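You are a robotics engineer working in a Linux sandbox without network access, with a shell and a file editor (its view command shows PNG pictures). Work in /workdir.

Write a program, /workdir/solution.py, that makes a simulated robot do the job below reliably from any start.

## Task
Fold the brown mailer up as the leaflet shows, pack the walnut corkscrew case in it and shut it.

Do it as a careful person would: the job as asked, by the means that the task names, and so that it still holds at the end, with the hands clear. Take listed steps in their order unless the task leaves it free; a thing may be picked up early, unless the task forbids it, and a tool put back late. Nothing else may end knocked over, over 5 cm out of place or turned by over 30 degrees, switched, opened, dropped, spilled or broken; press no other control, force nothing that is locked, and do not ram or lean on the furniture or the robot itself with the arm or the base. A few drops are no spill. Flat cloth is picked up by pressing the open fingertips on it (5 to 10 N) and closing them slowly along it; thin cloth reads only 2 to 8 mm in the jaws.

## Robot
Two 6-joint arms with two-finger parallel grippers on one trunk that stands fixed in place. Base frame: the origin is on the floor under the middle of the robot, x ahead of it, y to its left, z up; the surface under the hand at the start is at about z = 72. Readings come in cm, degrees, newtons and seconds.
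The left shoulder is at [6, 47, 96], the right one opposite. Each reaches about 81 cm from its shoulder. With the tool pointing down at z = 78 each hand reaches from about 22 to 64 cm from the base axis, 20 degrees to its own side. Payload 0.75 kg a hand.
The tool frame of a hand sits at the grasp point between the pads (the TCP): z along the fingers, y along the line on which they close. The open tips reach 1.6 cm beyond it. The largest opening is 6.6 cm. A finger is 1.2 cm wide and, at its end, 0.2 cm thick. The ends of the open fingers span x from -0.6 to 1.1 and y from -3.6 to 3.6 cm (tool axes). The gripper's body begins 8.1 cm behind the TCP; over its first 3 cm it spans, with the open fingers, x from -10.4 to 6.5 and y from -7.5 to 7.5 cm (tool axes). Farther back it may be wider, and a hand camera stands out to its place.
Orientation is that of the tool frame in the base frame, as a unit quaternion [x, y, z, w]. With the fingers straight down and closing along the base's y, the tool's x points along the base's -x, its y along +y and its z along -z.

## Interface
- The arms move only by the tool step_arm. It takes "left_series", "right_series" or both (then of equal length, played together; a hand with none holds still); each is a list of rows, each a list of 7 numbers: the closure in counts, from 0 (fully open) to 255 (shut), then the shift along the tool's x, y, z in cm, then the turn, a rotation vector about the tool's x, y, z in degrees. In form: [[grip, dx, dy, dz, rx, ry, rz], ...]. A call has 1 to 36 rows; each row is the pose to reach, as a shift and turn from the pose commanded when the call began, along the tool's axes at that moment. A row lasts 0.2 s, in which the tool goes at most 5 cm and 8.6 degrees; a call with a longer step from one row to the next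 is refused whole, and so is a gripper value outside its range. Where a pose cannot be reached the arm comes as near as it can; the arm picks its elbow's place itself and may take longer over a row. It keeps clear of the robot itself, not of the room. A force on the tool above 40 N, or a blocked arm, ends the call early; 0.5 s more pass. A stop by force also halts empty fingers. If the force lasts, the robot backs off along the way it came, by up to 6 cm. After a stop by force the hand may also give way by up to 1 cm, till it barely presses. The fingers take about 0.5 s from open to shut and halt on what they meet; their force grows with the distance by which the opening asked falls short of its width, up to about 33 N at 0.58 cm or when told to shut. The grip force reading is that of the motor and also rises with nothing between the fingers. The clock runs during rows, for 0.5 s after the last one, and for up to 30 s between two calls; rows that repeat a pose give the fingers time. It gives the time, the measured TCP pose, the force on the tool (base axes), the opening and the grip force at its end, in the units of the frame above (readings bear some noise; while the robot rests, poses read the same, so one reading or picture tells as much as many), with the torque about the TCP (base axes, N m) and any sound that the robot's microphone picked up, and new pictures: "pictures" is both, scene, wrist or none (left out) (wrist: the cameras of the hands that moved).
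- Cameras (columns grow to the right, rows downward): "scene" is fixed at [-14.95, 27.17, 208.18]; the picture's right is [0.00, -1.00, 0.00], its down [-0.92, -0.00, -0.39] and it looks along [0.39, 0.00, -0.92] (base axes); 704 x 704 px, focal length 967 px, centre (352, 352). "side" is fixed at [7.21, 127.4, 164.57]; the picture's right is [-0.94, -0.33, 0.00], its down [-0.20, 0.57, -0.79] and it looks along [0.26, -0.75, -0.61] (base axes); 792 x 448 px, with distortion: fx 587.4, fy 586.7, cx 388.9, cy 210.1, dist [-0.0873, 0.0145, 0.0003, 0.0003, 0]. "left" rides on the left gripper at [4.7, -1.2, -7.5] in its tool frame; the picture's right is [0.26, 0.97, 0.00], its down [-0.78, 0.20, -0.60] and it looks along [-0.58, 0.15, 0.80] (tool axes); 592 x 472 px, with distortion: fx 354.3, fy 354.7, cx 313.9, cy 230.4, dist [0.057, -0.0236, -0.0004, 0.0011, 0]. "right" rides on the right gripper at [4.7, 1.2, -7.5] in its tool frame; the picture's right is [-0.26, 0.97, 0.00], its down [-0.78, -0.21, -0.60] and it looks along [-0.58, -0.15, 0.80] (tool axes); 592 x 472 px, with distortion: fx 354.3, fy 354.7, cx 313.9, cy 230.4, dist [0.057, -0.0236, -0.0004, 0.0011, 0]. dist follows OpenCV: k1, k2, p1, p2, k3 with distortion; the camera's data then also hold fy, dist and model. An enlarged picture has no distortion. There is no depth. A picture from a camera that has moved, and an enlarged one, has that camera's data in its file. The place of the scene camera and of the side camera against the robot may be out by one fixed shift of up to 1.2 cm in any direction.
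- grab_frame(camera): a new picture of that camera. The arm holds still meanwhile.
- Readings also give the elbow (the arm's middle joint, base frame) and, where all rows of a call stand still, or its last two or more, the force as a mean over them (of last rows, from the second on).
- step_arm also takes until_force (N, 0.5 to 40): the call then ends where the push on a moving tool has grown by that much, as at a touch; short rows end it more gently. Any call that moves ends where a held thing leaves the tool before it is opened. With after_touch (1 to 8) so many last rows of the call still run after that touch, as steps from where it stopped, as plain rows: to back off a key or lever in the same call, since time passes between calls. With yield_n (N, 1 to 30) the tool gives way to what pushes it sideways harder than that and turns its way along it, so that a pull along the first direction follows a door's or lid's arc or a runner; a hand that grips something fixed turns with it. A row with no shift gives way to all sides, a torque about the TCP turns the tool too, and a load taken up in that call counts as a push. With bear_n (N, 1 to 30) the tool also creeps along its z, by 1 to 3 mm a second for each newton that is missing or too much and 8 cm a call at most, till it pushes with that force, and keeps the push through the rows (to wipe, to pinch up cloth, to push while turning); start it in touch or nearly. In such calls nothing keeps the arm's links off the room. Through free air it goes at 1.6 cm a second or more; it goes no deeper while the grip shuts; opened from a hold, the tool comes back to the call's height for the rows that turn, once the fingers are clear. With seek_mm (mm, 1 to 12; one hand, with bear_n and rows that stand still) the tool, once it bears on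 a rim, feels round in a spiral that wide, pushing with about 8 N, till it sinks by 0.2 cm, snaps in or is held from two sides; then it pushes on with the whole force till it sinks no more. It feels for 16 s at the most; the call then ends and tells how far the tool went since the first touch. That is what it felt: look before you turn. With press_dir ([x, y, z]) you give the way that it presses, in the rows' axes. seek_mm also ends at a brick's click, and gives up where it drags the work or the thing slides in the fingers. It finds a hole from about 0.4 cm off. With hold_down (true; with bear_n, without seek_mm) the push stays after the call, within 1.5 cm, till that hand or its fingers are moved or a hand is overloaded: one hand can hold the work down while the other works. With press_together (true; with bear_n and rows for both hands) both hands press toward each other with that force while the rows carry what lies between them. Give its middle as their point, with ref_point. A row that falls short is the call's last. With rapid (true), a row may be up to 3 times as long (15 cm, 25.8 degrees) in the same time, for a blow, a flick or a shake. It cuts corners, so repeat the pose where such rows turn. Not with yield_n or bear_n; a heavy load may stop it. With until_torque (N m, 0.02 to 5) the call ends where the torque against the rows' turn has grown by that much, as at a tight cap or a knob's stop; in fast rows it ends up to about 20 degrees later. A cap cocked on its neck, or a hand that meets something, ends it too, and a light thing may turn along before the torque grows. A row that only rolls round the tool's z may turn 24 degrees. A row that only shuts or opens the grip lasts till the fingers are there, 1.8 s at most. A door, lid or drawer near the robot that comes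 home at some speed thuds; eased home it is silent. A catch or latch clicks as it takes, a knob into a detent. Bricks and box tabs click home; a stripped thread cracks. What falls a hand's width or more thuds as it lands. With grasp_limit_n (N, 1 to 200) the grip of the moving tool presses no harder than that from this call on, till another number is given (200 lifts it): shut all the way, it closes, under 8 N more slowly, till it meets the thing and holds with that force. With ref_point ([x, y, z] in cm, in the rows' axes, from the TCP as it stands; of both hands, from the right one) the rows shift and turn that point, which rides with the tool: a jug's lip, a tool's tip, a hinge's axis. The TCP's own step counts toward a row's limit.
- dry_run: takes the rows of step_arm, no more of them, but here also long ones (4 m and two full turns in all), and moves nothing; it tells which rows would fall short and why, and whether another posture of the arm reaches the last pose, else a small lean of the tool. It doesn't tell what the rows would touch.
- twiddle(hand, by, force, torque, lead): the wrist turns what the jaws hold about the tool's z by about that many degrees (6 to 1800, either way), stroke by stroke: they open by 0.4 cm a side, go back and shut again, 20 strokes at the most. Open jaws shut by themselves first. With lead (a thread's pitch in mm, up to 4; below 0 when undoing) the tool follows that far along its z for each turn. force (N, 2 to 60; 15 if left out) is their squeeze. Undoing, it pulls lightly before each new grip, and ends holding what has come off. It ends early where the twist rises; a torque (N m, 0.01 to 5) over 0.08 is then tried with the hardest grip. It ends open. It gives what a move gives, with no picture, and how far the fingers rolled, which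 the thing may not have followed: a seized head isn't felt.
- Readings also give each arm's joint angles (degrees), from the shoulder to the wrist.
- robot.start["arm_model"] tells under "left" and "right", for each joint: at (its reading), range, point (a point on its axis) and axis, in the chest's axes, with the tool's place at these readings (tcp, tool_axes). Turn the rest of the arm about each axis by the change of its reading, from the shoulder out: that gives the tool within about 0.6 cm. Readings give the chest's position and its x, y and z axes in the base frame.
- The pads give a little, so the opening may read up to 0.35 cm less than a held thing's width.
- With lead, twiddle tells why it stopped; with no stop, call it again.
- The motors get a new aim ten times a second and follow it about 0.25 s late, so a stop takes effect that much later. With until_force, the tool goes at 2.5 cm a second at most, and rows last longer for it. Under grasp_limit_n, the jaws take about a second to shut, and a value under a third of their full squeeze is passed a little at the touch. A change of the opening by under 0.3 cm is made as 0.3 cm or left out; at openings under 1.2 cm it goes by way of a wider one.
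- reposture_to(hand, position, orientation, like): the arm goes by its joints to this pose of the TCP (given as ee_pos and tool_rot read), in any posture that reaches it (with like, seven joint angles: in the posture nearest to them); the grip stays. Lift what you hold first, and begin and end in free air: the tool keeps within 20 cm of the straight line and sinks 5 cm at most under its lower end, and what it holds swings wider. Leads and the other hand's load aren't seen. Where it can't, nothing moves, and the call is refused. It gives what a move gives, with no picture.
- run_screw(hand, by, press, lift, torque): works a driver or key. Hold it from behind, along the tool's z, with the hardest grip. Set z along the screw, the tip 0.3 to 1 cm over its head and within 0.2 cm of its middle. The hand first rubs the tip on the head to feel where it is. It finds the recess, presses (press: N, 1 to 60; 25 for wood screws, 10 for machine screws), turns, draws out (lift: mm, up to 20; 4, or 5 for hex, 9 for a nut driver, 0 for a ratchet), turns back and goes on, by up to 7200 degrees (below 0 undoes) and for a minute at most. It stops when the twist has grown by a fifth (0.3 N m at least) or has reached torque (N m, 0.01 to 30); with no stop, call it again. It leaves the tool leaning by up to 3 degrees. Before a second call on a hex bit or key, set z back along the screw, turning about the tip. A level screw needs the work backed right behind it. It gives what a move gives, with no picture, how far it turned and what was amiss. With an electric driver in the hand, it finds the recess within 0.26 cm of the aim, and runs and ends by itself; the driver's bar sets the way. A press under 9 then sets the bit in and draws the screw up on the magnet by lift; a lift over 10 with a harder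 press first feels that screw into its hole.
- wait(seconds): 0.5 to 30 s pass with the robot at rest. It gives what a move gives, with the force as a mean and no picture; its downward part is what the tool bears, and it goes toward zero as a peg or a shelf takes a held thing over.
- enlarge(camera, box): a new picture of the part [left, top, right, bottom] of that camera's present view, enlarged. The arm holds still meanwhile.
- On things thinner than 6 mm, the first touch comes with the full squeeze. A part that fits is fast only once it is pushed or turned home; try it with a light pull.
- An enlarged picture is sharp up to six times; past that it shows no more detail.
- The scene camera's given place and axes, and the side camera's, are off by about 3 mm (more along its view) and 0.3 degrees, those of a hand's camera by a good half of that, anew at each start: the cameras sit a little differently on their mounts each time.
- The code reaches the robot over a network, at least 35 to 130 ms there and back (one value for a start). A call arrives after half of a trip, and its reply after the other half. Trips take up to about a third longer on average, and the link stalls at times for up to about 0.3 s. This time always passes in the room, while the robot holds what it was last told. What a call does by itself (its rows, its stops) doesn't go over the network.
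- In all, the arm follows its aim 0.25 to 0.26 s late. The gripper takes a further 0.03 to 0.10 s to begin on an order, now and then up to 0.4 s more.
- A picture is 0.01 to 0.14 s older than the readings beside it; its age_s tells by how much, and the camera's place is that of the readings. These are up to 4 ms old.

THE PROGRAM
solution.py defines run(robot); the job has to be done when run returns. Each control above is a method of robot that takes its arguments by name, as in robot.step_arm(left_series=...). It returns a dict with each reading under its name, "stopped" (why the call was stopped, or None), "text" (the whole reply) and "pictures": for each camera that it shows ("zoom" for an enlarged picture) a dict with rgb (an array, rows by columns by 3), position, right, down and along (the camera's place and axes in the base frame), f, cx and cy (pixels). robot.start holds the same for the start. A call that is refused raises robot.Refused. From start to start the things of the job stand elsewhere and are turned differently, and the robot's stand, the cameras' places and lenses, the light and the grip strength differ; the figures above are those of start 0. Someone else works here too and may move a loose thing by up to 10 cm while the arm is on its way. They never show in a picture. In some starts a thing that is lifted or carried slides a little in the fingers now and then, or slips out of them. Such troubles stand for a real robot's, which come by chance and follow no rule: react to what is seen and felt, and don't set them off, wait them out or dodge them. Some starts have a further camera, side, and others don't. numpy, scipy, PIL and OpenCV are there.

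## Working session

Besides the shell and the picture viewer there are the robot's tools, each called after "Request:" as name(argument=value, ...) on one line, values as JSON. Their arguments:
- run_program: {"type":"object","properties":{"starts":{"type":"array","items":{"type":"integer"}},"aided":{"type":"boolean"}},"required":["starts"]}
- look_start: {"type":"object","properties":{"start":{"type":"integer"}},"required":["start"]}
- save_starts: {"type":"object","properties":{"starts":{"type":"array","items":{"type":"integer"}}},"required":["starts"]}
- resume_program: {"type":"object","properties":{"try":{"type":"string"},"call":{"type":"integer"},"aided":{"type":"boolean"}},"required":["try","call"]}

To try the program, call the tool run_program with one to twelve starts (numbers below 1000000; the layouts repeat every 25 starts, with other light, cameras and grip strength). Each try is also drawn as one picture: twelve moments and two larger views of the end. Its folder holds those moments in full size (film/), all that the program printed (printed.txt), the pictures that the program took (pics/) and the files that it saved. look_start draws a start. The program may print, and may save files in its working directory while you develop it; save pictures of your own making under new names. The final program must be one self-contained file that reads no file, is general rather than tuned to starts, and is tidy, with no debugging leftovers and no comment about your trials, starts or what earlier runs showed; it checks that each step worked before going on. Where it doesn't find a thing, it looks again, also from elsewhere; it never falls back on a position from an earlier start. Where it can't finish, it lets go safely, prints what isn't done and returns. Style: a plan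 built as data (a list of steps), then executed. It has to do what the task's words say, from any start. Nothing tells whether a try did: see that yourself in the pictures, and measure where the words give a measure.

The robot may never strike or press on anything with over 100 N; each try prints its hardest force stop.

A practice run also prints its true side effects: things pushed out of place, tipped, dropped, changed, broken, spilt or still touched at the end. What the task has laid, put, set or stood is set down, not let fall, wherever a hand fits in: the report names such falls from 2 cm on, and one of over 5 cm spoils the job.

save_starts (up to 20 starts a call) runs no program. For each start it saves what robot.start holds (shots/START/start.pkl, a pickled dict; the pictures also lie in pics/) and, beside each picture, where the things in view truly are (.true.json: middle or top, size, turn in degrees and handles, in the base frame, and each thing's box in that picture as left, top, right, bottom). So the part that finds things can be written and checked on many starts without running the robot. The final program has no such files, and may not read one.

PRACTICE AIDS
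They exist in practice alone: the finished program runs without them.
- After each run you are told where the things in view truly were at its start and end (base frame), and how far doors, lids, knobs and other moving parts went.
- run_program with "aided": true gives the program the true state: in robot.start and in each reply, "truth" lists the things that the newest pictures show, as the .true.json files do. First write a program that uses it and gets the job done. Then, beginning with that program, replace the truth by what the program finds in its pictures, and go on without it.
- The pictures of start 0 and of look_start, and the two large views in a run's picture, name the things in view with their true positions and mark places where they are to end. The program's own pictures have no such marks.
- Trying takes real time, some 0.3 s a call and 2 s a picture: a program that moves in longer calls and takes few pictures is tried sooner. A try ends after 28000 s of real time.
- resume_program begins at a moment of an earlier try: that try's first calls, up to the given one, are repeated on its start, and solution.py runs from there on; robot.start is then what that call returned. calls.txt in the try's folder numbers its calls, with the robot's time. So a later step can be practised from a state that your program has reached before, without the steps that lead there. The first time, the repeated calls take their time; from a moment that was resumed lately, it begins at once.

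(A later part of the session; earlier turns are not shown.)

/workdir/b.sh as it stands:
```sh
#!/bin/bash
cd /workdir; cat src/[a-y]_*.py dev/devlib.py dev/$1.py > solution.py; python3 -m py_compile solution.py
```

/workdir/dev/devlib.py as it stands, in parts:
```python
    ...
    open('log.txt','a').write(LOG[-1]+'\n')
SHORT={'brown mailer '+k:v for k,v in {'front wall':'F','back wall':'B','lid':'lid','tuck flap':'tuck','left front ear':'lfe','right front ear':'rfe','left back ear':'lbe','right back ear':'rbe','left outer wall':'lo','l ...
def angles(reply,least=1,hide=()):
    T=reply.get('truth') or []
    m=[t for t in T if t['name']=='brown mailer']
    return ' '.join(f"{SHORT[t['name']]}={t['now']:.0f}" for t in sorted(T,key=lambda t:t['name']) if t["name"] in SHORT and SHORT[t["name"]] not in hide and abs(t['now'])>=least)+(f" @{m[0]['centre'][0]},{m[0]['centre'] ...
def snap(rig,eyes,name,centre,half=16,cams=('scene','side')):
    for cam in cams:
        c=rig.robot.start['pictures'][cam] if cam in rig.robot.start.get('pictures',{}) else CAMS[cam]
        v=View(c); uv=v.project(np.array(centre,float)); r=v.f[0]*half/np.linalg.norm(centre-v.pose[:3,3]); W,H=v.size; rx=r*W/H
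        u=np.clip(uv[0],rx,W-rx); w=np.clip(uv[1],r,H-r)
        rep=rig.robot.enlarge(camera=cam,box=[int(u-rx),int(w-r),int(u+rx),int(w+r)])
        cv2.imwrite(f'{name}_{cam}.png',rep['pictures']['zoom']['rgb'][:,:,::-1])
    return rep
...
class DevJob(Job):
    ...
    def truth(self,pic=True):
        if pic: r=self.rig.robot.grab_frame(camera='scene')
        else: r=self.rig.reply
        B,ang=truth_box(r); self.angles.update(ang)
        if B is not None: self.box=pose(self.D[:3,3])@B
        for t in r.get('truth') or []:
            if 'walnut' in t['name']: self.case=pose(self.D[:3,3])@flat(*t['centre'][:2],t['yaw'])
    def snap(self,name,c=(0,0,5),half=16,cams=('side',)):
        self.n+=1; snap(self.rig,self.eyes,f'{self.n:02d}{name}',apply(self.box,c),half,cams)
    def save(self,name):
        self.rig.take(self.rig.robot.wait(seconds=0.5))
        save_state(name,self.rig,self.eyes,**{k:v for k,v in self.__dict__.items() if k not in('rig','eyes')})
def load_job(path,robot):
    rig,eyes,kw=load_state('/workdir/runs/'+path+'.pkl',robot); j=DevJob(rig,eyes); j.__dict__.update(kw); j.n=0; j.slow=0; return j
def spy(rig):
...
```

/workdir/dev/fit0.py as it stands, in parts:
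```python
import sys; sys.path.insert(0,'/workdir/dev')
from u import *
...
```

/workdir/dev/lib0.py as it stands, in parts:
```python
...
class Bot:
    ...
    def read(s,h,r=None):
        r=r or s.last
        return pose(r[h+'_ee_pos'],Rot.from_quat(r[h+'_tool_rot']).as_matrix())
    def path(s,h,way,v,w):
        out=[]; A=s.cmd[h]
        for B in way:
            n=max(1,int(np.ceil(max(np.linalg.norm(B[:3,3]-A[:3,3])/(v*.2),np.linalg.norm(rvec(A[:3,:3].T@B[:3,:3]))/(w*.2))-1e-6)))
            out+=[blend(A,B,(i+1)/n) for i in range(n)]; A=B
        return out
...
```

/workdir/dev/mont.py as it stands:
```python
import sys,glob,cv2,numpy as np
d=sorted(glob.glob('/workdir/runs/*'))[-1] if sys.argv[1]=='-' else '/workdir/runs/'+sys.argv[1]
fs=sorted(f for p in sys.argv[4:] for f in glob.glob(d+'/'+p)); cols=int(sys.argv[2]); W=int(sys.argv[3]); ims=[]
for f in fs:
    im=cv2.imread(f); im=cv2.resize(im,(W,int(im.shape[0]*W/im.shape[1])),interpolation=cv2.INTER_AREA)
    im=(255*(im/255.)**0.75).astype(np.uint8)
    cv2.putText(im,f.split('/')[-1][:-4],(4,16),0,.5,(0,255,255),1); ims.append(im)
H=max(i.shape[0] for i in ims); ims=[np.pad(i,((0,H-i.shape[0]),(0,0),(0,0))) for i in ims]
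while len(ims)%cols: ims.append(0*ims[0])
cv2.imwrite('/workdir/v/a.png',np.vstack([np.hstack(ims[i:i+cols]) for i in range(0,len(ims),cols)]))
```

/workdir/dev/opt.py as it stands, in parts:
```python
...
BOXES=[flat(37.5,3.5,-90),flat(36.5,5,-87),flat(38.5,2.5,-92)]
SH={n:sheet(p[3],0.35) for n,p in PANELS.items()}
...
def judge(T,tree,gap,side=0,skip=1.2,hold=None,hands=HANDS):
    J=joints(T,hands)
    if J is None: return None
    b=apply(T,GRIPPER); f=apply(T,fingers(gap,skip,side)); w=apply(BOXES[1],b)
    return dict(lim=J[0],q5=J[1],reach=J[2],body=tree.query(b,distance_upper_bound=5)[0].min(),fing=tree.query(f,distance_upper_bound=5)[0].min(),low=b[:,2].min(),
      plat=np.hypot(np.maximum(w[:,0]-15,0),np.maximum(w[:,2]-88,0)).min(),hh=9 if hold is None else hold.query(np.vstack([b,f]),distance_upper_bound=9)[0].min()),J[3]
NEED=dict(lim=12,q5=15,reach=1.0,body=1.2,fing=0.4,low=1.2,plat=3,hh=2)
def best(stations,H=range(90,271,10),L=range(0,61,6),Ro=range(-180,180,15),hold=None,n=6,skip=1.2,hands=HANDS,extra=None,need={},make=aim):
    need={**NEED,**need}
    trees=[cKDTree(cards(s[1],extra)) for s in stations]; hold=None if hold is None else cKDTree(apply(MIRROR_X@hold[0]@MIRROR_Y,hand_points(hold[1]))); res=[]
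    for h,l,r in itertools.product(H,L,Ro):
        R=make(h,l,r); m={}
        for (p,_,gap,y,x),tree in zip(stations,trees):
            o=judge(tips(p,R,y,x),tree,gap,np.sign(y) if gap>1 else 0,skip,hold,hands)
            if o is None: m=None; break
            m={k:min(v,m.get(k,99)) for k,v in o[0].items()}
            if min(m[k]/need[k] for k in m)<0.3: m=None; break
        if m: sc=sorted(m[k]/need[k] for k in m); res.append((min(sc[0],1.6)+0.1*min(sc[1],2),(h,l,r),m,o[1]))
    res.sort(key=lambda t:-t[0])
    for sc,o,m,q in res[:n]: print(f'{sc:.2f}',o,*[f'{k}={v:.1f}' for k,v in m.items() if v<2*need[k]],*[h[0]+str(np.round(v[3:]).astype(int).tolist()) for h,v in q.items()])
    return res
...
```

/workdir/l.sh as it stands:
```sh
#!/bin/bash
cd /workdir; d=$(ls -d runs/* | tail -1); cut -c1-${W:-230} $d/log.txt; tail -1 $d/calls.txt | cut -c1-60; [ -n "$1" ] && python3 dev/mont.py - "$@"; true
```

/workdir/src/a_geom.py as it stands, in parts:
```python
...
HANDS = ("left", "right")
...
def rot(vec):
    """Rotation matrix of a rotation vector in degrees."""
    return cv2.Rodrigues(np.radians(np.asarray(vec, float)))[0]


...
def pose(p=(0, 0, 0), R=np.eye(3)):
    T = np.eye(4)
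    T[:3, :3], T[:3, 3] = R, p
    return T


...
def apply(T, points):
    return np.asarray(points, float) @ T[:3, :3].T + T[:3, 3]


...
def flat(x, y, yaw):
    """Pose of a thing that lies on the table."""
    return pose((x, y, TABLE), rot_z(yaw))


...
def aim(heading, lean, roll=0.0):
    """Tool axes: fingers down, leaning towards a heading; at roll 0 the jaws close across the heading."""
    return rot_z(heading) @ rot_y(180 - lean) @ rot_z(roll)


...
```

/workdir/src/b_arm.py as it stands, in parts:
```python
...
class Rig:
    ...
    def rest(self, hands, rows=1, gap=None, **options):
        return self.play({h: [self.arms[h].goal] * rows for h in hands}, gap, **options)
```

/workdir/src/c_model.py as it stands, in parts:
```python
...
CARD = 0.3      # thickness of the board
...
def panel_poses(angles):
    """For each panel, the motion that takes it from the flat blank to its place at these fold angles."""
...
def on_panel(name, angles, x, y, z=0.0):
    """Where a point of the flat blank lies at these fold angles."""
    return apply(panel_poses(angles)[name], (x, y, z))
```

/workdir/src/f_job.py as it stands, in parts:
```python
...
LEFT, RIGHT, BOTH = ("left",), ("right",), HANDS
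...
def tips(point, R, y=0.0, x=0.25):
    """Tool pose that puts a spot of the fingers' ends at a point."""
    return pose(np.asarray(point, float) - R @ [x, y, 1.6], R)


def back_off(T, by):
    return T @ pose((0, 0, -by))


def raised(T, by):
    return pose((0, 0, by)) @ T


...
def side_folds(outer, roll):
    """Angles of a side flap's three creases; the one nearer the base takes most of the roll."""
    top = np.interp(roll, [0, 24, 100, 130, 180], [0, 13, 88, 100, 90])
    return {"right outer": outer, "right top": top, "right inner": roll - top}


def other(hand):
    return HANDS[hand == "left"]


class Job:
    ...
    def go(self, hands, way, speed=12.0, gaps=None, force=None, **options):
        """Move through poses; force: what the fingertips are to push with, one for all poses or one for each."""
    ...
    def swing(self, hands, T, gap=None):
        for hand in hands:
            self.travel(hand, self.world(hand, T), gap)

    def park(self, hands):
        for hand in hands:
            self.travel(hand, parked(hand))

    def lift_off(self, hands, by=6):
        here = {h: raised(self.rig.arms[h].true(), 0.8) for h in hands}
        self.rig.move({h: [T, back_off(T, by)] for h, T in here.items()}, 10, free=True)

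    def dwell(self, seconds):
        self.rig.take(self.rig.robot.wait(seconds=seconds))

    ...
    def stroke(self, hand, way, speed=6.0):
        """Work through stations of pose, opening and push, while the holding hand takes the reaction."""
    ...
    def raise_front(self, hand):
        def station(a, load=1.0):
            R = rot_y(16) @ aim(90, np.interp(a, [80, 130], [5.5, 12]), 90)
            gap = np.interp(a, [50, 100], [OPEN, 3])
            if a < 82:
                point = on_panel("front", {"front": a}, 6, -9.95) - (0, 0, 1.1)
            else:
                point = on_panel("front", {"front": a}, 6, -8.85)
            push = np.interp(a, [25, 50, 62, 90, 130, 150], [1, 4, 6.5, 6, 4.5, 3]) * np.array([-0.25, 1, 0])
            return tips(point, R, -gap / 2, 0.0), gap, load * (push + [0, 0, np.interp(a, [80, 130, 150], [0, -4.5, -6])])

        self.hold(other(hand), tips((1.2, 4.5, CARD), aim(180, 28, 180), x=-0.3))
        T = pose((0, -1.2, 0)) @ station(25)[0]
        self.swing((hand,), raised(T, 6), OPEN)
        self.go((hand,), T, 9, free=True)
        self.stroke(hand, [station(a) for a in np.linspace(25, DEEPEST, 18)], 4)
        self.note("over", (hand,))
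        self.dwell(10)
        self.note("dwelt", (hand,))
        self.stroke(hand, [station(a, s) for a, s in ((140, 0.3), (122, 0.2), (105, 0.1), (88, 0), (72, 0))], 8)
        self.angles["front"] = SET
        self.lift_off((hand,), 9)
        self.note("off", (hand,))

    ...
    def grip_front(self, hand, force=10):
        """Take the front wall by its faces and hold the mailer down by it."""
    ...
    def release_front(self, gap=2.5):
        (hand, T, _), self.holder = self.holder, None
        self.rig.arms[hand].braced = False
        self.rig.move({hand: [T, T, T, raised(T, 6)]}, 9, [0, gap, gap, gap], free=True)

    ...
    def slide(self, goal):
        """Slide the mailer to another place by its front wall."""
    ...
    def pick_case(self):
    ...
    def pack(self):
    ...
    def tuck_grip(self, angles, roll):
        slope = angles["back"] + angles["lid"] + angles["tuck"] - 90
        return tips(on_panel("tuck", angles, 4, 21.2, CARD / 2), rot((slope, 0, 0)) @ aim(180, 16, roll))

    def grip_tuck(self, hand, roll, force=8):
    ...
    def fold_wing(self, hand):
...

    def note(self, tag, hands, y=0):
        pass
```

```bash
cd /workdir && python3 - <<'E'
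p='src/f_job.py'; s=open(p).read()
s=s.replace('''        return tips(on_panel("tuck", angles, 4, 21.2, CARD / 2), rot((slope, 0, 0)) @ aim(180, 16, roll))
''','''        return tips(on_panel("tuck", angles, 4 if roll else 1.5, 21.2, CARD / 2), rot((slope, 0, 0)) @ aim(180, 16 if roll else 21, roll))
''')
s=s.replace('''        self.note("over", (hand,))
        self.dwell(7)
        T = station(75)[0]
''','''        self.note("over", (hand,))
        self.dwell(2.5)
        T = station(75)[0]
''')
s=s.replace('''    def note(self, tag, hands, y=0):
''','''    def fold_tuck(self):
        def station(t):
            lid = np.interp(t, [0, 14], [self.angles["lid"], 3])
            return self.tuck_grip({**self.angles, "lid": lid, "tuck": t}, 0)

        self.grip_tuck("right", 0, 3)
        self.holder, self.rig.arms["right"].braced = None, False
        self.go(RIGHT, [station(t) for t in np.linspace(5, 66, 14)], 6, force=(0, 0, -3), spin=16)
        self.note("over", RIGHT)
        self.dwell(8)
        self.note("dwelt", RIGHT)
        self.go(RIGHT, [station(t) for t in np.linspace(60, 36, 6)], 6, spin=16)
        self.note("back", RIGHT)
        self.go(RIGHT, [station(36), back_off(station(36), 5)], 9, 4.5, free=True)
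        self.angles["tuck"] = 39
        self.note("off", RIGHT)

    def close_lid(self):
        """Fold the tuck under one fingertip, pinch the corner of lid and tuck, carry it in and press the lid home."""
        def corner(lid, tuck):
            folds = {**self.angles, "lid": lid, "tuck": tuck}
            return on_panel("tuck", folds, 0, 19.9 + 2.5), on_panel("lid", folds, 0, 19.9 - 2.5)

        def hand(tilt):
            return rot((tilt, 0, 0)) @ aim(180, 10)

        def pushing(lid, tuck, gap, tilt, down):
            return tips(corner(lid, tuck)[0], hand(tilt), gap / 2, -0.2), gap, (0, 0, -down)

        def pinching(lid, tuck, down):
            front, rear = corner(lid, tuck)
            gap, tilt = np.linalg.norm(front - rear), lid + tuck / 2 - 90
            return tips(front, hand(tilt), gap / 2, -0.2), gap, (0, 0, -down)

        def pressing(lid, gap, tilt, down):
            return tips(corner(lid, 90)[1], hand(tilt), -gap / 2, -0.2), gap, (0, 0, -down)

        lid, tuck = self.angles["lid"], self.angles["tuck"]
        T, gap, _ = pushing(lid, tuck, 5.5, -6, 0)
        T = pose((0, 0.5, 0.5)) @ T
        self.swing(RIGHT, raised(T, 4), gap)
        self.go(RIGHT, T, 9, free=True)
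        self.note("at", RIGHT)
        self.stroke("right", [pushing(*w) for w in ((7, tuck + 4, 5.5, -6, 1), (14, tuck + 9, 5.5, -6, 2.5), (19, 62, 5.3, -8, 7),
                                                    (22, 75, 5, -10, 9), (24, 88, 4.5, -12, 9), (25, 100, 3.9, -14, 9))], 3)
        self.note("pushed", RIGHT)
        self.stroke("right", [pinching(27, 108, 7), pinching(30, 122, 4)], 2)
        self.note("pinched", RIGHT)
        self.stroke("right", [pinching(a, 122, 3.5) for a in (38, 46, 54, 60, 65, 70, 74)], 4)
        self.note("entered", RIGHT)
        self.stroke("right", [pressing(74, 3.6, 30, 4), pressing(76, 5, 12, 5), pressing(83, 5, 8, 8), pressing(90, 5, 8, 12), pressing(90, 5, 8, 14)], 3)
        self.note("pressed", RIGHT)
        self.dwell(8)
        self.note("dwelt", RIGHT)
        self.angles.update(lid=90, tuck=90)
        self.lift_off(RIGHT, 8)
        self.note("off", RIGHT)

    def note(self, tag, hands, y=0):
''')
open(p,'w').write(s)
E
cat > dev/e27.py <<'E'
ASIDE=pose((24,-1,16),aim(180,25,0))
def run(robot):
    j=load_job('052_start2/s9',robot); rig=j.rig; spy(rig); j.case=flat(58.2,-10.7,57); j.truth()
    j.hide=('lfe','lbe','rfe','rbe','ri','ro','rt','li','lo','lt')
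    j.swing(LEFT,ASIDE)
    j.slide(flat(42,0,-90)); j.release_front(); j.park(RIGHT); j.truth()
    j.pick_case(); j.pack(); j.swing(RIGHT,ASIDE); j.truth(); j.save('s10')
    j.hide+=('case',)
    for hand in ('right','left'):
        j.grip_tuck(other(hand),180)
        j.fold_wing(hand)
        j.swing((hand,),raised(ASIDE,6))
        j.release_front(4); j.swing((other(hand),),raised(ASIDE,6)); j.truth()
    j.park(LEFT); j.save('s11')
    j.fold_tuck(); j.swing(RIGHT,raised(ASIDE,6)); j.truth(); j.save('s12')
    j.slow=2; j.close_lid(); j.park(RIGHT); j.dwell(10); j.note('end',()); j.snap('end',half=12,cams=('scene','side')); j.save('s13')
E
./b.sh e27 && python3 dev/fake.py | cut -c1-170
```

```text
took    r[ 32 60 54 14 46 -32] low=5.0 plat=5.4 q5=24.6 card=0.0(right wing) fing=0.0(right outer)
lifted  r[ 32 52 52 13 56 -29] card=1.8(right wing)
above   r[ 55 36 86  1 31 -37] q5=19.1 card=1.6(tuck) fing=5.4
in      r[ 52 47 81  4 25 -42] card=0.0(tuck) fing=2.0(front)
down    r[ 51 49 76 13 32 -49] low=5.7 card=0.1(lid) fing=1.4(front)
open    r[ 51 49 76 13 32 -49] low=6.0 card=0.2(tuck) fing=0.1(front)
off     r[ 56 36 87  1 30 -36] card=0.1(lid) fing=0.1(front)
gripped l[ 45 40 66  5 63 123] q5=23.2 card=2.3(tuck) fing=0.1(tuck)
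over    r[ 57 35 88 -47 37 89] hh=0.2 HH=2.2 card=4.0 fing=1.3(right wing) Hcard=0.0(tuck)
off     r[40 20 95 17 44 29] hh=0.9 HH=2.4 card=4.1 fing=2.0(lid) Hcard=0.0(tuck)
gripped r[ 45 39 66  9 60 131] card=4.3 fing=0.0(tuck)
over    l[ 56 36 88 -51 39 82] hh=0.2 HH=2.2 card=4.0 fing=1.2(left wing) Hcard=0.0(tuck)
off     l[39 21 94 13 47 21] hh=0.9 HH=2.4 card=4.1 fing=2.0(lid) Hcard=0.0(tuck)
gripped r[ 45 40 63 13 57 -50] card=3.5 fing=0.0(tuck)
over    r[ 61  36 100 -112  39  56] q5=22.9 card=3.4 fing=0.1(tuck)
back    r[ 54 31 87 -34 25 -15] q5=22.8 card=4.0 fing=0.0(tuck)
off     r[ 56 23 94 -33 27 -15] q5=24.6 card=4.0 fing=0.8(tuck)
FAILED the right hand cannot reach [47.9 -0.5 94.5]Traceback (most recent call last):
  File "/workdir/solution.py", line 1162, in close_lid
    self.swing(RIGHT, raised(T, 4), gap)
    ~~~~~~~~~~^^^^^^^^^^^^^^^^^^^^^^^^^^
  File "/workdir/solution.py", line 742, in swing
    self.travel(hand, self.world(hand, T), gap)
    ~~~~~~~~~~~^^^^^^^^^^^^^^^^^^^^^^^^^^^^^^^^
  File "/workdir/solution.py", line 737, in travel
    corners = find_route(arm, arm.reach(T), max(arm.opening, gap or 0), obstacles)
                              ~~~~~~~~~^^^
  File "/workdir/solution.py", line 189, in reach
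    raise Failed(f"the {self.hand} hand cannot reach {np.round(T[:3, 3], 1)}")
solution.Failed: the right hand cannot reach [47.9 -0.5 94.5]
```

```bash
cd /workdir && python3 - <<'E'
p='src/f_job.py'; s=open(p).read()
s=s.replace("return rot((tilt, 0, 0)) @ aim(180, 10)","return rot((tilt, 0, 0)) @ aim(180, np.interp(tilt, [-10, 30], [26, 12]))")
s=s.replace("hand(tilt), gap / 2, -0.2)","hand(tilt), gap / 2, 0.75)").replace("hand(tilt), -gap / 2, -0.2)","hand(tilt), -gap / 2, 0.75)")
open(p,'w').write(s)
p='dev/e27.py'; s=open(p).read()
s=s.replace("j.slide(flat(42,0,-90)); j.release_front(); j.park(RIGHT); j.truth()","j.release_front(); j.park(RIGHT); j.truth()")
s=s.replace("j.pack(); j.swing(RIGHT,ASIDE); j.truth(); j.save('s10')","j.pack(); j.truth(); j.grip_front('right'); j.slide(flat(42,0,-90)); j.release_front(); j.swing(RIGHT,ASIDE); j.truth(); j.save('s10')")
open(p,'w').write(s)
E
./b.sh e27 && python3 dev/fake.py | cut -c1-170
```

```text
took    r[ 32 60 54 14 46 -32] low=5.8 plat=5.4 q5=24.6 card=1.7(tuck) fing=0.3(front)
lifted  r[ 32 52 52 13 56 -29]
above   r[ 62 38 82 -4 34 -27] q5=17.4 card=1.6(tuck) fing=5.4
in      r[ 59 49 77 -2 27 -31] card=0.0(tuck) fing=2.0(front)
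down    r[ 57 51 74  8 33 -39] low=5.7 card=0.1(lid) fing=1.4(front)
open    r[ 57 51 74  8 33 -39] low=6.0 card=0.2(tuck) fing=0.1(front)
off     r[ 62 38 83 -5 32 -26] card=0.1(lid) fing=0.1(front)
gripped r[ 53 41 97 43 25 108] low=5.0 q5=24.8 card=1.4(tuck) fing=0.1(right inner)
gripped l[ 45 40 66  5 63 123] low=5.0 q5=24.8 card=0.1(right wing) fing=0.1(front)
over    r[ 57 35 88 -47 37 89] hh=0.2 HH=2.2 card=4.0 fing=1.3(right wing) Hcard=0.0(tuck)
off     r[40 20 95 17 44 29] hh=0.9 HH=2.4 card=4.1 fing=2.0(lid) Hcard=0.0(tuck)
gripped r[ 45 39 66  9 60 131] card=4.3 fing=0.0(tuck)
over    l[ 56 36 88 -51 39 82] hh=0.2 HH=2.2 card=4.0 fing=1.2(left wing) Hcard=0.0(tuck)
off     l[39 21 94 13 47 21] hh=0.9 HH=2.4 card=4.1 fing=2.0(lid) Hcard=0.0(tuck)
gripped r[ 45 40 63 13 57 -50] card=3.5 fing=0.0(tuck)
over    r[ 61  36 100 -112  39  56] q5=22.9 card=3.4 fing=0.1(tuck)
back    r[ 54 31 87 -34 25 -15] q5=22.8 card=4.0 fing=0.0(tuck)
off     r[ 56 23 94 -33 27 -15] q5=24.6 card=4.0 fing=0.8(tuck)
FAILED the right hand cannot reach [48.   0.  94.7]Traceback (most recent call last):
  File "/workdir/solution.py", line 1162, in close_lid
    self.swing(RIGHT, raised(T, 4), gap)
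    ~~~~~~~~~~^^^^^^^^^^^^^^^^^^^^^^^^^^
  File "/workdir/solution.py", line 742, in swing
    self.travel(hand, self.world(hand, T), gap)
    ~~~~~~~~~~~^^^^^^^^^^^^^^^^^^^^^^^^^^^^^^^^
  File "/workdir/solution.py", line 737, in travel
    corners = find_route(arm, arm.reach(T), max(arm.opening, gap or 0), obstacles)
                              ~~~~~~~~~^^^
  File "/workdir/solution.py", line 189, in reach
    raise Failed(f"the {self.hand} hand cannot reach {np.round(T[:3, 3], 1)}")
solution.Failed: the right hand cannot reach [48.   0.  94.7]
```

```bash
cd /workdir && python3 - <<'E'
p='src/f_job.py'; s=open(p).read()
s=s.replace("pushing(lid, tuck, 5.5, -6, 0)","pushing(lid, tuck, 4.6, 5, 0)").replace("self.swing(RIGHT, raised(T, 4), gap)","self.swing(RIGHT, raised(T, 3), gap)")
s=s.replace("((7, tuck + 4, 5.5, -6, 1), (14, tuck + 9, 5.5, -6, 2.5), (19, 62, 5.3, -8, 7),","((7, tuck + 4, 4.6, 3, 1), (14, tuck + 9, 4.6, 0, 2.5), (19, 62, 4.8, -5, 7),")
s=s.replace("(22, 75, 5, -10, 9)","(22, 75, 4.8, -9, 9)").replace("[-10, 30], [26, 12]","[5, 30], [26, 12]")
open(p,'w').write(s)
E
./b.sh e27 && python3 dev/fake.py | cut -c1-170 | tail -7
```

```text
at      r[ 44 44 54 19 60 -53] card=4.9 fing=1.0(tuck)
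pushed  r[ 42 52 52 29 70 -53] card=3.2 fing=0.2(tuck)
pinched r[ 47 42 70 23 50 -55] card=2.9 fing=0.2(tuck)
entered r[ 67 43 90 -67 36 28] dq=12.2 card=3.1 fing=0.2(tuck)
pressed r[ 54 42 87 18 30 -50] card=4.4 fing=0.0(tuck)
off     r[ 52 29 94 16 38 -49] card=4.2 fing=0.1(lid)
end    
```

Request:
resume_program(try="052_start2", call=206, aided=true)

```text
start 2: the program ran to its end; ended at 644 s after 85 calls; force stops 0; side effects: none; picture: runs/055_start2/film.png
truly, at the start (base frame, cm): brown mailer middle [29.2, 1.5, 72.1], turned -78.0 degrees; walnut corkscrew case middle [58.2, -10.7, 73.4], turned 57.0 degrees; brown mailer inside top [29.6, 1.6, 72.3], turned -78.0 degrees; brown mailer right inner wall middle [32.7, -14.8, 72.1], turned to 0.0 degrees (shut 90.0, open 0.0); brown mailer right wall top middle [32.1, -12.2, 72.1], turned to 0.0 degrees (shut 90.0, open 0.0); brown mailer left lid wing middle [42.0, 13.9, 72.1], turned to 0.0 degrees (shut 90.0, open 0.0); brown mailer left back ear middle [34.2, 13.5, 72.1], turned to 0.0 degrees (shut 90.0, open 0.0); brown mailer right outer wall middle [31.6, -9.5, 72.1], turned to -0.0 degrees (shut 90.0, open 0.0); brown mailer right back ear middle [38.7, -7.4, 72.1], turned to 0.0 degrees (shut 90.0, open 0.0); brown mailer lid middle [43.8, 4.6, 72.1], turned to -0.0 degrees (shut 90.0, open 0.0); brown mailer back wall middle [36.6, 3.1, 72.1], turned to -0.0 degrees (shut 90.0, open 0.0); brown mailer tuck flap middle [50.7, 6.1, 72.1], turned to 0.0 degrees (shut 90.0, open 0.0); brown mailer left outer wall middle [26.9, 12.5, 72.1], turned to -0.0 degrees (shut 90.0, open 0.0); brown mailer right front ear middle [24.2, -10.5, 72.1], turned to -0.0 degrees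 (shut 90.0, open 0.0); brown mailer right lid wing middle [45.9, -4.5, 72.1], turned to 0.0 degrees (shut 90.0, open 0.0); brown mailer left wall top middle [26.3, 15.2, 72.1], turned to -0.0 degrees (shut 90.0, open 0.0)
truly, at the end (base frame, cm): brown mailer middle [37.7, 0.9, 72.1], turned -91.0 degrees; walnut corkscrew case middle [38.4, 0.4, 73.7], turned 88.0 degrees; brown mailer inside top [38.1, 0.9, 72.3], turned -91.0 degrees; grooved oak batten middle [43.0, 59.0, 81.1], turned -90.0 degrees; brown mailer left lid wing middle [37.7, 8.3, 78.5], turned to 97.5 degrees (shut 90.0, open 0.0); brown mailer left wall top middle [37.8, 9.4, 77.0], turned to 79.7 degrees (shut 90.0, open 0.0); brown mailer right wall top middle [37.5, -7.7, 77.0], turned to 79.7 degrees (shut 90.0, open 0.0); brown mailer tuck flap middle [32.6, 0.9, 83.2], turned to 23.4 degrees (shut 90.0, open 0.0); brown mailer left outer wall middle [37.8, 9.7, 74.6], turned to 89.5 degrees (shut 90.0, open 0.0); brown mailer right front ear middle [34.6, -7.6, 74.4], turned to 89.5 degrees (shut 90.0, open 0.0); brown mailer right outer wall middle [37.5, -8.0, 74.6], turned to 89.5 degrees (shut 90.0, open 0.0); brown mailer left inner wall middle [37.8, 9.0, 74.7], turned to 99.3 degrees (shut 90.0, open 0.0); brown mailer right inner wall middle [37.5, -7.3, 74.7], turned to 99.3 degrees (shut 90.0, open 0.0); grooved oak batten middle [50.0, 59.0, 81.1], turned -90.0 degrees; oval beech biscuit middle [24.9, 61.6, 73.7], turned -90.0 degrees; brown mailer lid middle [38.7, 0.8, 79.9], turned to 53.2 degrees (shut 90.0, open 0.0)
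truly, parts that move: brown mailer right inner wall turns from 90 (shut) to 0 (open) degrees: 0 at the start, 0 to 99.4 on the way, 99.3 at the end; brown mailer right wall top turns from 90 (shut) to 0 (open) degrees: 0 at the start, 0 to 79.7 on the way, 79.7 at the end; brown mailer left lid wing turns from 90 (shut) to 0 (open) degrees: 0 at the start, -0.6 to 172 on the way, 97.5 at the end; brown mailer left back ear turns from 90 (shut) to 0 (open) degrees: 0 at the start, 0 to 0 on the way, 0 at the end; brown mailer right outer wall turns from 90 (shut) to 0 (open) degrees: -0 at the start, -0 to 89.5 on the way, 89.5 at the end; brown mailer right back ear turns from 90 (shut) to 0 (open) degrees: 0 at the start, 0 to 0 on the way, 0 at the end; brown mailer lid turns from 90 (shut) to 0 (open) degrees: -0 at the start, -9.1 to 87.4 on the way, 53.2 at the end; brown mailer back wall turns from 90 (shut) to 0 (open) degrees: -0 at the start, -0 to 91.6 on the way, 91.2 at the end
```

```bash
cd /workdir && ./l.sh 2 600 '0*'
```

```text
451s took R miss(6.5 22.4 -7.2) g4.7 F21 B=89 F=90 lid=8 @37.3,4.6 -90 t0 case[58.1, -10.6, 73.4] 57 t0  
452s lifted R miss(6.9 22.2 1.2) g4.7 F10 B=89 F=90 lid=8 @37.3,4.6 -90 t0 case[57.9, -10.9, 81.8] 57 t1  
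457s above R miss(0.5 -0.2 -0.4) g4.7 F13 B=89 F=90 lid=8 @37.3,4.6 -90 t0 case[34.2, 3.8, 81.4] 90 t16  
460s in R miss(-0.1 0.4 0.6) g4.7 F15 B=88 F=90 @37.5,4.6 -90 t0 case[37.8, 4.3, 74.8] 90 t17  
461s down R miss(0.1 0.3 0.2) g4.7 F15 B=88 F=89 lid=-8 @37.4,4.6 -89 t0 case[37.7, 4.2, 74.1] 90 t11  
464s open R miss(0.1 0.5 0.3) g5.5 F2 B=88 F=88 lid=-9 @37.3,4.6 -89 t0 case[37.8, 4.2, 73.7] 90 t0  
466s off B=89 F=89 @37.5,4.5 -88 t0 case[38.0, 4.1, 73.7] 91 t0  
476s gripped R miss(0.1 0.0 -0.1) g0.2 F13 B=89 F=90 @37.6,4.5 -88 t0 case[38.1, 4.1, 73.7] 91 t0  
saved s10 t 488.9
499s gripped L miss(-0.0 -0.0 0.1) g0.2 F16 B=89 F=90 @41.7,0.6 -90 t0  
508s over R miss(-0.0 0.3 0.2) g0.0 F16 H(-0.0 -0.2 0.1) F23 B=89 F=90 lid=-2 rw=172 @41.2,0.9 -93 t0  
514s off H(0.0 -0.2 0.1) F15 B=89 F=90 lid=-2 rw=98 @41.2,0.8 -93 t0  
537s gripped R miss(-0.0 -0.0 0.0) g0.2 F12 B=89 F=90 rw=98 @41.4,0.7 -92 t0  
546s over L miss(0.1 0.4 0.3) g0.0 F14 H(-0.0 -0.4 0.0) F12 B=90 F=90 lw=171 rw=98 @41.1,0.5 -90 t0  
552s off H(-0.0 -0.2 0.0) F15 B=90 F=90 lw=98 rw=98 @41.1,0.6 -90 t0  
saved s11 t 567.5
574s gripped R miss(0.1 0.1 -0.2) g0.2 F5 B=90 F=90 lw=98 lid=-2 rw=98 @41.1,0.6 -90 t0  
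580s over R miss(-0.2 -0.4 -0.1) g0.2 F8 B=90 F=90 lw=98 lid=10 rw=98 tuck=56 @42.0,0.7 -90 t0  
588s dwelt R miss(-0.2 -0.4 -0.2) g0.2 F9 B=90 F=90 lw=98 lid=11 rw=98 tuck=56 @42.0,0.7 -90 t0  
592s back R miss(0.1 0.0 0.1) g0.2 F5 B=90 F=90 lw=98 lid=4 rw=98 tuck=33 @41.8,0.5 -90 t1  
593s off B=90 F=90 lw=98 rw=98 tuck=31 @41.8,0.5 -90 t0  
saved s12 t 596.9
600s at R miss(-0.1 0.1 0.3) g4.5 F6 B=90 F=90 lw=98 rw=98 tuck=31 @41.8,0.5 -90 t0  
602s k0 R miss(0.6 0.5 -0.2) g4.5 F22 B=92 F=90 lw=98 lid=14 rw=98 tuck=32 @41.7,0.5 -91 t0  
604s k2 R miss(0.6 -0.3 -1.2) g4.8 F19 B=92 F=90 lw=98 lid=38 rw=98 tuck=34 @41.7,0.5 -91 t0  
606s k4 R miss(1.1 0.3 -1.4) g3.9 F19 B=92 F=90 lw=98 lid=43 rw=98 tuck=31 @41.7,0.5 -91 t0  
606s pushed R miss(1.1 0.3 -1.4) g3.9 F19 B=92 F=90 lw=98 lid=43 rw=98 tuck=31 @41.7,0.5 -91 t0  
607s pinched R miss(0.6 0.3 -0.5) g2.6 F20 B=92 F=90 lw=98 lid=37 rw=98 tuck=31 @40.4,0.9 -93 t0  
609s k0 R miss(0.6 0.4 -0.2) g2.6 F18 B=92 F=90 lw=98 lid=54 rw=98 tuck=31 @40.4,0.9 -93 t0  
610s k2 R miss(0.5 0.2 -0.3) g2.6 F6 B=92 F=90 lw=98 lid=73 rw=98 tuck=31 @40.4,0.9 -93 t0  
612s k4 R miss(0.6 0.2 -0.3) g2.6 F5 B=92 F=90 lw=98 lid=86 rw=98 tuck=31 @40.4,0.9 -93 t0  
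613s k6 R miss(0.4 0.4 0.2) g2.7 F11 B=92 F=90 lw=98 lid=87 rw=98 tuck=25 @40.5,1.0 -93 t0  
613s entered R miss(0.4 0.4 0.2) g2.7 F11 B=92 F=90 lw=98 lid=87 rw=98 tuck=25 @40.5,1.0 -93 t0  
615s k0 R miss(0.8 0.3 -0.4) g5.0 F12 B=92 F=91 lw=98 lid=86 rw=98 tuck=24 @37.7,0.8 -91 t0  
617s k2 R miss(0.7 0.4 0.9) g5.0 F32 B=91 F=91 lw=98 lid=87 rw=98 tuck=17 @37.7,0.9 -91 t0  
618s k4 R miss(0.7 0.4 0.8) g5.0 F32 B=91 F=91 lw=98 lid=87 rw=98 tuck=16 @37.7,0.9 -91 t0  
618s pressed R miss(0.7 0.4 0.8) g5.0 F32 B=91 F=91 lw=98 lid=87 rw=98 tuck=16 @37.7,0.9 -91 t0  
627s dwelt R miss(0.7 0.4 0.8) g5.0 F29 B=92 F=91 lw=98 lid=87 rw=98 tuck=14 @37.7,0.9 -91 t0  
629s off B=91 F=91 lw=98 lid=53 rw=98 tuck=23 @37.7,0.9 -91 t0  
642s end lw=98 rw=98 tuck=23 @37.7,0.9 -91 t0  
saved s13 t 643.5
291 643.5 s wait
```

```bash
cd /workdir && cat > /tmp/o7.py <<'E'
import sys; sys.path.insert(0,'/workdir/dev')
import opt
from opt import *
base={'front':90,'back':90,'left front ear':90,'right front ear':90,'left back ear':90,'right back ear':90,'right outer':90,'right top':90,'right inner':90,'left outer':90,'left top':90,'left inner':90,'left wing':95,'right wing':95}
def fmt(o): return 'none' if o is None else ' '.join([f'{k}={v:.1f}' for k,v in o[0].items() if v<1.6*NEED[k]]+[str(np.round(v[3:]).astype(int).tolist()).replace(' ','') for h,v in o[1].items()])
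for bx,by in ((38.5,0.5),):
 for hand in HANDS:
  opt.BOXES[:]=[flat(bx,by,-90),flat(bx-1,by+.5,-88),flat(bx+1,by-.5,-92)]
  print('box',bx,hand)
  for lean,roll in ((55,0),(65,0),(75,0),(55,180),(65,180),(75,180)):
    out=[]
    for T in (0,25,50,75,90,105):
        f={**base,'lid':8,'tuck':T}
        P=tips(on_panel('tuck',f,4.7,21.9,.15),rot((T+8,0,0))@aim(180,lean,roll))
        PP=panel_poses(f); tree=cKDTree(np.vstack([apply(PP[n],g) for n,g in SH.items() if n!='tuck']))
        o=judge(P,tree,0.3,0,0,None,(hand,))
        out.append(f'{T}:'+fmt(o))
    print(lean,roll,' | '.join(out))
E
python3 /tmp/o7.py
```

```text
box 38.5 left
55 0 0:[81,39,-121] | 25:none | 50:lim=8.8 [160,43,128] | 75:none | 90:none | 105:none
65 0 0:[97,47,-138] | 25:none | 50:[144,52,137] | 75:lim=15.8 [155,68,105] | 90:lim=14.9 fing=0.1 [156,78,90] | 105:lim=16.8 fing=0.0 [154,86,75]
75 0 0:[106,58,-149] | 25:none | 50:[131,62,142] | 75:fing=0.4 [138,70,112] | 90:fing=0.2 [140,76,95] | 105:fing=0.2 [139,81,80]
55 180 0:[82,39,57] | 25:[121,30,2] | 50:lim=9.7 [159,43,-52] | 75:none | 90:none | 105:lim=2.0 fing=0.1 [169,91,-107]
65 180 0:[97,48,41] | 25:[121,44,-2] | 50:[143,52,-43] | 75:lim=16.7 [154,68,-75] | 90:lim=15.8 fing=0.1 [155,78,-90] | 105:lim=17.6 fing=0.0 [154,86,-104]
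75 180 0:[107,58,31] | 25:[119,57,-4] | 50:[131,62,-37] | 75:fing=0.4 [138,70,-68] | 90:fing=0.2 [139,76,-84] | 105:fing=0.2 [139,81,-99]
box 38.5 right
55 0 0:[81,38,-120] | 25:none | 50:lim=11.3 [162,42,127] | 75:none | 90:none | 105:lim=2.6 fing=0.1 [171,90,73]
65 0 0:[97,46,-137] | 25:none | 50:[145,51,137] | 75:lim=17.5 [156,67,105] | 90:lim=16.2 fing=0.1 [157,77,90] | 105:lim=17.9 fing=0.0 [156,85,76]
75 0 0:[107,57,-148] | 25:none | 50:[132,61,143] | 75:fing=0.4 [140,69,112] | 90:fing=0.2 [141,75,96] | 105:fing=0.2 [141,80,80]
55 180 0:[81,38,59] | 25:[121,29,3] | 50:lim=12.3 [161,42,-52] | 75:none | 90:none | 105:lim=3.4 fing=0.1 [170,89,-107]
65 180 0:[97,47,42] | 25:[121,43,-1] | 50:[144,51,-43] | 75:lim=18.3 [155,67,-75] | 90:lim=17.1 fing=0.1 [156,76,-90] | 105:lim=18.6 fing=0.0 [155,85,-104]
75 180 0:[107,57,31] | 25:[120,56,-3] | 50:[132,61,-37] | 75:fing=0.4 [139,69,-67] | 90:fing=0.2 [140,75,-84] | 105:fing=0.2 [140,80,-99]
```

```bash
cd /workdir && python3 - <<'E'
p='src/f_job.py'; s=open(p).read()
a=s.index("    def fold_tuck(self):"); b=s.index("    def close_lid(self):")
s=s[:a]+'''    def fold_tuck(self):
        """Take the tuck flap by its end and roll the hand about its crease."""
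        def station(t, forward=1.0):
            folds = {**self.angles, "lid": np.interp(forward * t, [0, 30], [self.angles["lid"], 10]), "tuck": t}
            R = rot((folds["back"] + folds["lid"] + t - 90, 0, 0)) @ aim(180, 72, 180)
            return tips(on_panel("tuck", folds, 5.2, 21.9, CARD / 2), R)

        T = station(self.angles["tuck"], 0)
        self.swing(RIGHT, back_off(T, 6), 5)
        self.go(RIGHT, T, 9, free=True)
        self.rig.rest(RIGHT, 4, 0)
        self.note("gripped", RIGHT)
        self.go(RIGHT, [station(t) for t in np.linspace(10, 106, 13)], 6, force=(0, 0, -1.5), spin=24)
        self.note("over", RIGHT)
        self.dwell(7)
        self.note("dwelt", RIGHT)
        self.go(RIGHT, [station(t, f) for t, f in ((95, 0.3), (85, 0.2), (75, 0.15), (66, 0.1), (58, 0))], 6, spin=24)
        self.note("back", RIGHT)
        self.go(RIGHT, [station(58, 0)] * 2 + [back_off(station(58, 0), 5)], 9, 3, free=True)
        self.angles["tuck"] = 58
        self.note("off", RIGHT)

'''+s[b:]
a=s.index('''        self.stroke("right", [pushing(*w)'''); b=s.index('''        self.note("pushed"''')
s=s[:a]+'''        self.stroke("right", [pushing(*w) for w in ((4, tuck + 5, 4.6, 3, 1), (10, 72, 4.6, 0, 3.5), (15, 82, 4.6, -5, 6),
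                                                    (19, 90, 4.5, -9, 8), (22, 96, 4.2, -12, 9), (24, 102, 3.9, -14, 9))], 3)
'''+s[b:]
s=s.replace('''4 if roll else 1.5''','4').replace("16 if roll else 21","16")
open(p,'w').write(s)
E
cat > dev/e28.py <<'E'
ASIDE=pose((24,-1,16),aim(180,25,0))
def run(robot):
    j=load_job('055_start2/s11',robot); rig=j.rig; spy(rig); j.truth()
    j.hide+=('lw','rw')
    j.fold_tuck(); j.truth(); j.save('s12')
    j.slow=2; j.close_lid(); j.park(RIGHT); j.dwell(10); j.note('end',()); j.snap('end',half=12,cams=('scene','side')); j.save('s13')
E
./b.sh e28 && python3 dev/fake.py | cut -c1-170; grep " wait" runs/055_start2/calls.txt | tail -8
```

```text
gripped r[27 39 92 96 57 52] fing=0.4(tuck)
over    r[ 34  49 109 143  80 -101] low=3.9 card=3.2 fing=0.5(tuck)
back    r[ 32 37 108 129 55 -30] low=4.3 card=3.7 fing=0.5(right wing)
off     r[ 27 32 117 126 60 -31] fing=0.1(tuck)
at      r[ 44 45 52 19 61 -53] card=5.1 fing=1.2(tuck)
pushed  r[ 43 51 54 30 69 -53] card=3.1 fing=0.2(tuck)
pinched r[ 47 41 71 23 49 -55] card=2.8 fing=0.2(tuck)
entered r[ 68 43 90 -68 36 29] plat=5.7 dq=12.0 card=3.1 fing=0.2(tuck)
pressed r[ 55 42 88 17 30 -50] card=4.4 fing=0.1(tuck)
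off     r[ 53 28 94 15 37 -48] card=4.1 fing=0.1(lid)
end    
240 511.1 s wait
253 548.7 s wait
260 567.5 s wait
266 588.4 s wait
271 596.9 s wait
285 626.7 s wait
288 642.0 s wait
291 643.5 s wait
```

Request:
resume_program(try="055_start2", call=260, aided=true)

```text
start 2: the program crashed; ended at 591 s after 11 calls; force stops 1, the hardest at 40 N; side effects: corkscrew case was dropped, not set down; walnut corkscrew case was let fall 7 cm into its place; picture: runs/056_start2/film.png
truly, at the start (base frame, cm): brown mailer middle [29.2, 1.5, 72.1], turned -78.0 degrees; walnut corkscrew case middle [58.2, -10.7, 73.4], turned 57.0 degrees; brown mailer inside top [29.6, 1.6, 72.3], turned -78.0 degrees; brown mailer right inner wall middle [32.7, -14.8, 72.1], turned to 0.0 degrees (shut 90.0, open 0.0); brown mailer right wall top middle [32.1, -12.2, 72.1], turned to 0.0 degrees (shut 90.0, open 0.0); brown mailer left lid wing middle [42.0, 13.9, 72.1], turned to 0.0 degrees (shut 90.0, open 0.0); brown mailer left back ear middle [34.2, 13.5, 72.1], turned to 0.0 degrees (shut 90.0, open 0.0); brown mailer right outer wall middle [31.6, -9.5, 72.1], turned to -0.0 degrees (shut 90.0, open 0.0); brown mailer right back ear middle [38.7, -7.4, 72.1], turned to 0.0 degrees (shut 90.0, open 0.0); brown mailer lid middle [43.8, 4.6, 72.1], turned to -0.0 degrees (shut 90.0, open 0.0); brown mailer back wall middle [36.6, 3.1, 72.1], turned to -0.0 degrees (shut 90.0, open 0.0); brown mailer tuck flap middle [50.7, 6.1, 72.1], turned to 0.0 degrees (shut 90.0, open 0.0); brown mailer left outer wall middle [26.9, 12.5, 72.1], turned to -0.0 degrees (shut 90.0, open 0.0); brown mailer right front ear middle [24.2, -10.5, 72.1], turned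 to -0.0 degrees (shut 90.0, open 0.0); brown mailer right lid wing middle [45.9, -4.5, 72.1], turned to 0.0 degrees (shut 90.0, open 0.0); brown mailer left wall top middle [26.3, 15.2, 72.1], turned to -0.0 degrees (shut 90.0, open 0.0)
truly, at the end (base frame, cm): brown mailer middle [35.9, 4.5, 72.1], turned -88.0 degrees; walnut corkscrew case middle [60.0, -13.8, 73.4], turned 51.0 degrees; brown mailer inside top [36.3, 4.5, 72.3], turned -88.0 degrees; brown mailer right lid wing middle [40.6, -4.7, 82.0], turned to 0.3 degrees (shut 90.0, open 0.0); brown mailer right wall top middle [36.2, -4.0, 77.0], turned to 79.6 degrees (shut 90.0, open 0.0); brown mailer right outer wall middle [36.3, -4.3, 74.6], turned to 89.5 degrees (shut 90.0, open 0.0); brown mailer right inner wall middle [36.2, -3.6, 74.8], turned to 99.4 degrees (shut 90.0, open 0.0); brown mailer right front ear middle [33.3, -4.1, 74.4], turned to 89.4 degrees (shut 90.0, open 0.0); brown mailer lid middle [40.3, 4.7, 81.9], turned to 9.3 degrees (shut 90.0, open 0.0); brown mailer tuck flap middle [39.1, 4.6, 88.8], turned to 0.9 degrees (shut 90.0, open 0.0); brown mailer left lid wing middle [39.9, 14.1, 82.0], turned to -0.6 degrees (shut 90.0, open 0.0); brown mailer back wall middle [41.1, 4.7, 74.6], turned to 89.9 degrees (shut 90.0, open 0.0); brown mailer left wall top middle [35.6, 13.0, 77.0], turned to 79.6 degrees (shut 90.0, open 0.0); brown mailer front wall middle [30.8, 4.3, 74.5], turned to 90.3 degrees (shut 90.0, open 0.0); brown mailer left outer wall middle [35.6, 13.4, 74.6], turned to 89.5 degrees (shut 90.0, open 0.0); brown mailer left inner wall middle [35.6, 12.7, 74.8], turned to 99.4 degrees (shut 90.0, open 0.0)
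truly, parts that move: brown mailer right inner wall turns from 90 (shut) to 0 (open) degrees: 0 at the start, 0 to 99.4 on the way, 99.4 at the end; brown mailer right wall top turns from 90 (shut) to 0 (open) degrees: 0 at the start, 0 to 79.6 on the way, 79.6 at the end; brown mailer left lid wing turns from 90 (shut) to 0 (open) degrees: 0 at the start, -0.6 to 0 on the way, -0.6 at the end; brown mailer left back ear turns from 90 (shut) to 0 (open) degrees: 0 at the start, 0 to 0 on the way, 0 at the end; brown mailer right outer wall turns from 90 (shut) to 0 (open) degrees: -0 at the start, -0 to 89.5 on the way, 89.5 at the end; brown mailer right back ear turns from 90 (shut) to 0 (open) degrees: 0 at the start, 0 to 0 on the way, 0 at the end; brown mailer lid turns from 90 (shut) to 0 (open) degrees: -0 at the start, -0 to 9.3 on the way, 9.3 at the end; brown mailer back wall turns from 90 (shut) to 0 (open) degrees: -0 at the start, -0 to 89.9 on the way, 89.9 at the end
Traceback (most recent call last):
  File "solution.py", line 1285, in run
    j.slow=2; j.close_lid(); j.park(RIGHT); j.dwell(10); j.note('end',()); j.snap('end',half=12,cams=('scene','side')); j.save('s13')
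              ~~~~~~~~~~~^^
  File "solution.py", line 1167, in close_lid
    self.swing(RIGHT, raised(T, 3), gap)
    ~~~~~~~~~~^^^^^^^^^^^^^^^^^^^^^^^^^^
  File "solution.py", line 742, in swing
    self.travel(hand, self.world(hand, T), gap)
    ~~~~~~~~~~~^^^^^^^^^^^^^^^^^^^^^^^^^^^^^^^^
  File "solution.py", line 738, in travel
    return self.rig.play({hand: self.rig.swing_path(hand, corners)}, gap, free=True)
           ~~~~~~~~~~~~~^^^^^^^^^^^^^^^^^^^^^^^^^^^^^^^^^^^^^^^^^^^^^^^^^^^^^^^^^^^^
  File "solution.py", line 1272, in f
    try: ok=play(paths,*a,**k)
            ~~~~^^^^^^^^^^^^^^
  File "solution.py", line 242, in play
    self.take(self.robot.step_arm(**series, **options))
              ~~~~~~~~~~~~~~~~~~~^^^^^^^^^^^^^^^^^^^^^
Refused: row 21 steps farther than a row can; nothing moved
```

```bash
cd /workdir && ./l.sh 2 600 '0*'
```

```text
571s gripped R miss(17.2 11.7 -2.0) g0.0 F7 B=90 F=90 lid=9 @35.9,4.5 -88 t0  
577s over R miss(16.7 12.9 -2.5) g0.0 F12 B=90 F=90 lid=9 @35.9,4.5 -88 t0  
584s dwelt R miss(16.7 12.9 -2.5) g0.0 F9 B=90 F=90 lid=9 @35.9,4.5 -88 t0  
588s back R miss(17.2 12.0 -2.4) g0.0 F15 B=90 F=90 lid=9 @35.9,4.5 -88 t0  
590s off B=90 F=90 lid=9 @35.9,4.5 -88 t0  
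saved s12 t 590.8
270 590.8 s wait
Traceback (most recent call last):
  File "/workdir/dev/mont.py", line 8, in <module>
    H=max(i.shape[0] for i in ims); ims=[np.pad(i,((0,H-i.shape[0]),(0,0),(0,0))) for i in ims]
ValueError: max() iterable argument is empty
```

```bash
cd /workdir && ls runs/056_start2/film; sed -n 205,228p runs/056_start2/calls.txt | cut -c1-200; diff <(cut -d' ' -f1,2 runs/055_start2/calls.txt | head -260) <(cut -d' ' -f1,2 runs/056_start2/calls.txt | head -260) | head; cat runs/056_start2/printed.txt | head
```

```text
00_432s.png
01_456s.png
02_456s.png
03_483s.png
04_509s.png
05_509s.png
06_536s.png
07_536s.png
08_562s.png
09_590s.png
10_590s.png
11_591s.png
205 432.0 s enlarge
206 433.1 s wait
207 433.3 s grab_frame
208 437.5 s step_arm
209 440.1 s step_arm
210 444.8 s step_arm
211 444.9 s grab_frame
212 447.8 s step_arm
213 449.5 s step_arm
214 450.7 s step_arm
215 452.4 s step_arm
216 454.2 s step_arm
217 455.5 s step_arm
218 456.9 s step_arm
219 458.5 s step_arm
220 460.1 s step_arm
221 460.9 s step_arm
222 461.1 s grab_frame
223 467.5 s step_arm
224 468.7 s step_arm
225 469.9 s step_arm
226 471.2 s step_arm
227 473.2 s step_arm
228 474.7 s step_arm
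216,260c216,260
< 216 455.5
< 217 457.3
< 218 459.8
< 219 461.0
< 220 463.7
< 221 465.5
< 222 465.7
< 223 472.0
< 224 473.2
Traceback (most recent call last):
  File "solution.py", line 1285, in run
    j.slow=2; j.close_lid(); j.park(RIGHT); j.dwell(10); j.note('end',()); j.snap('end',half=12,cams=('scene','side')); j.save('s13')
              ~~~~~~~~~~~^^
  File "solution.py", line 1167, in close_lid
    self.swing(RIGHT, raised(T, 3), gap)
```

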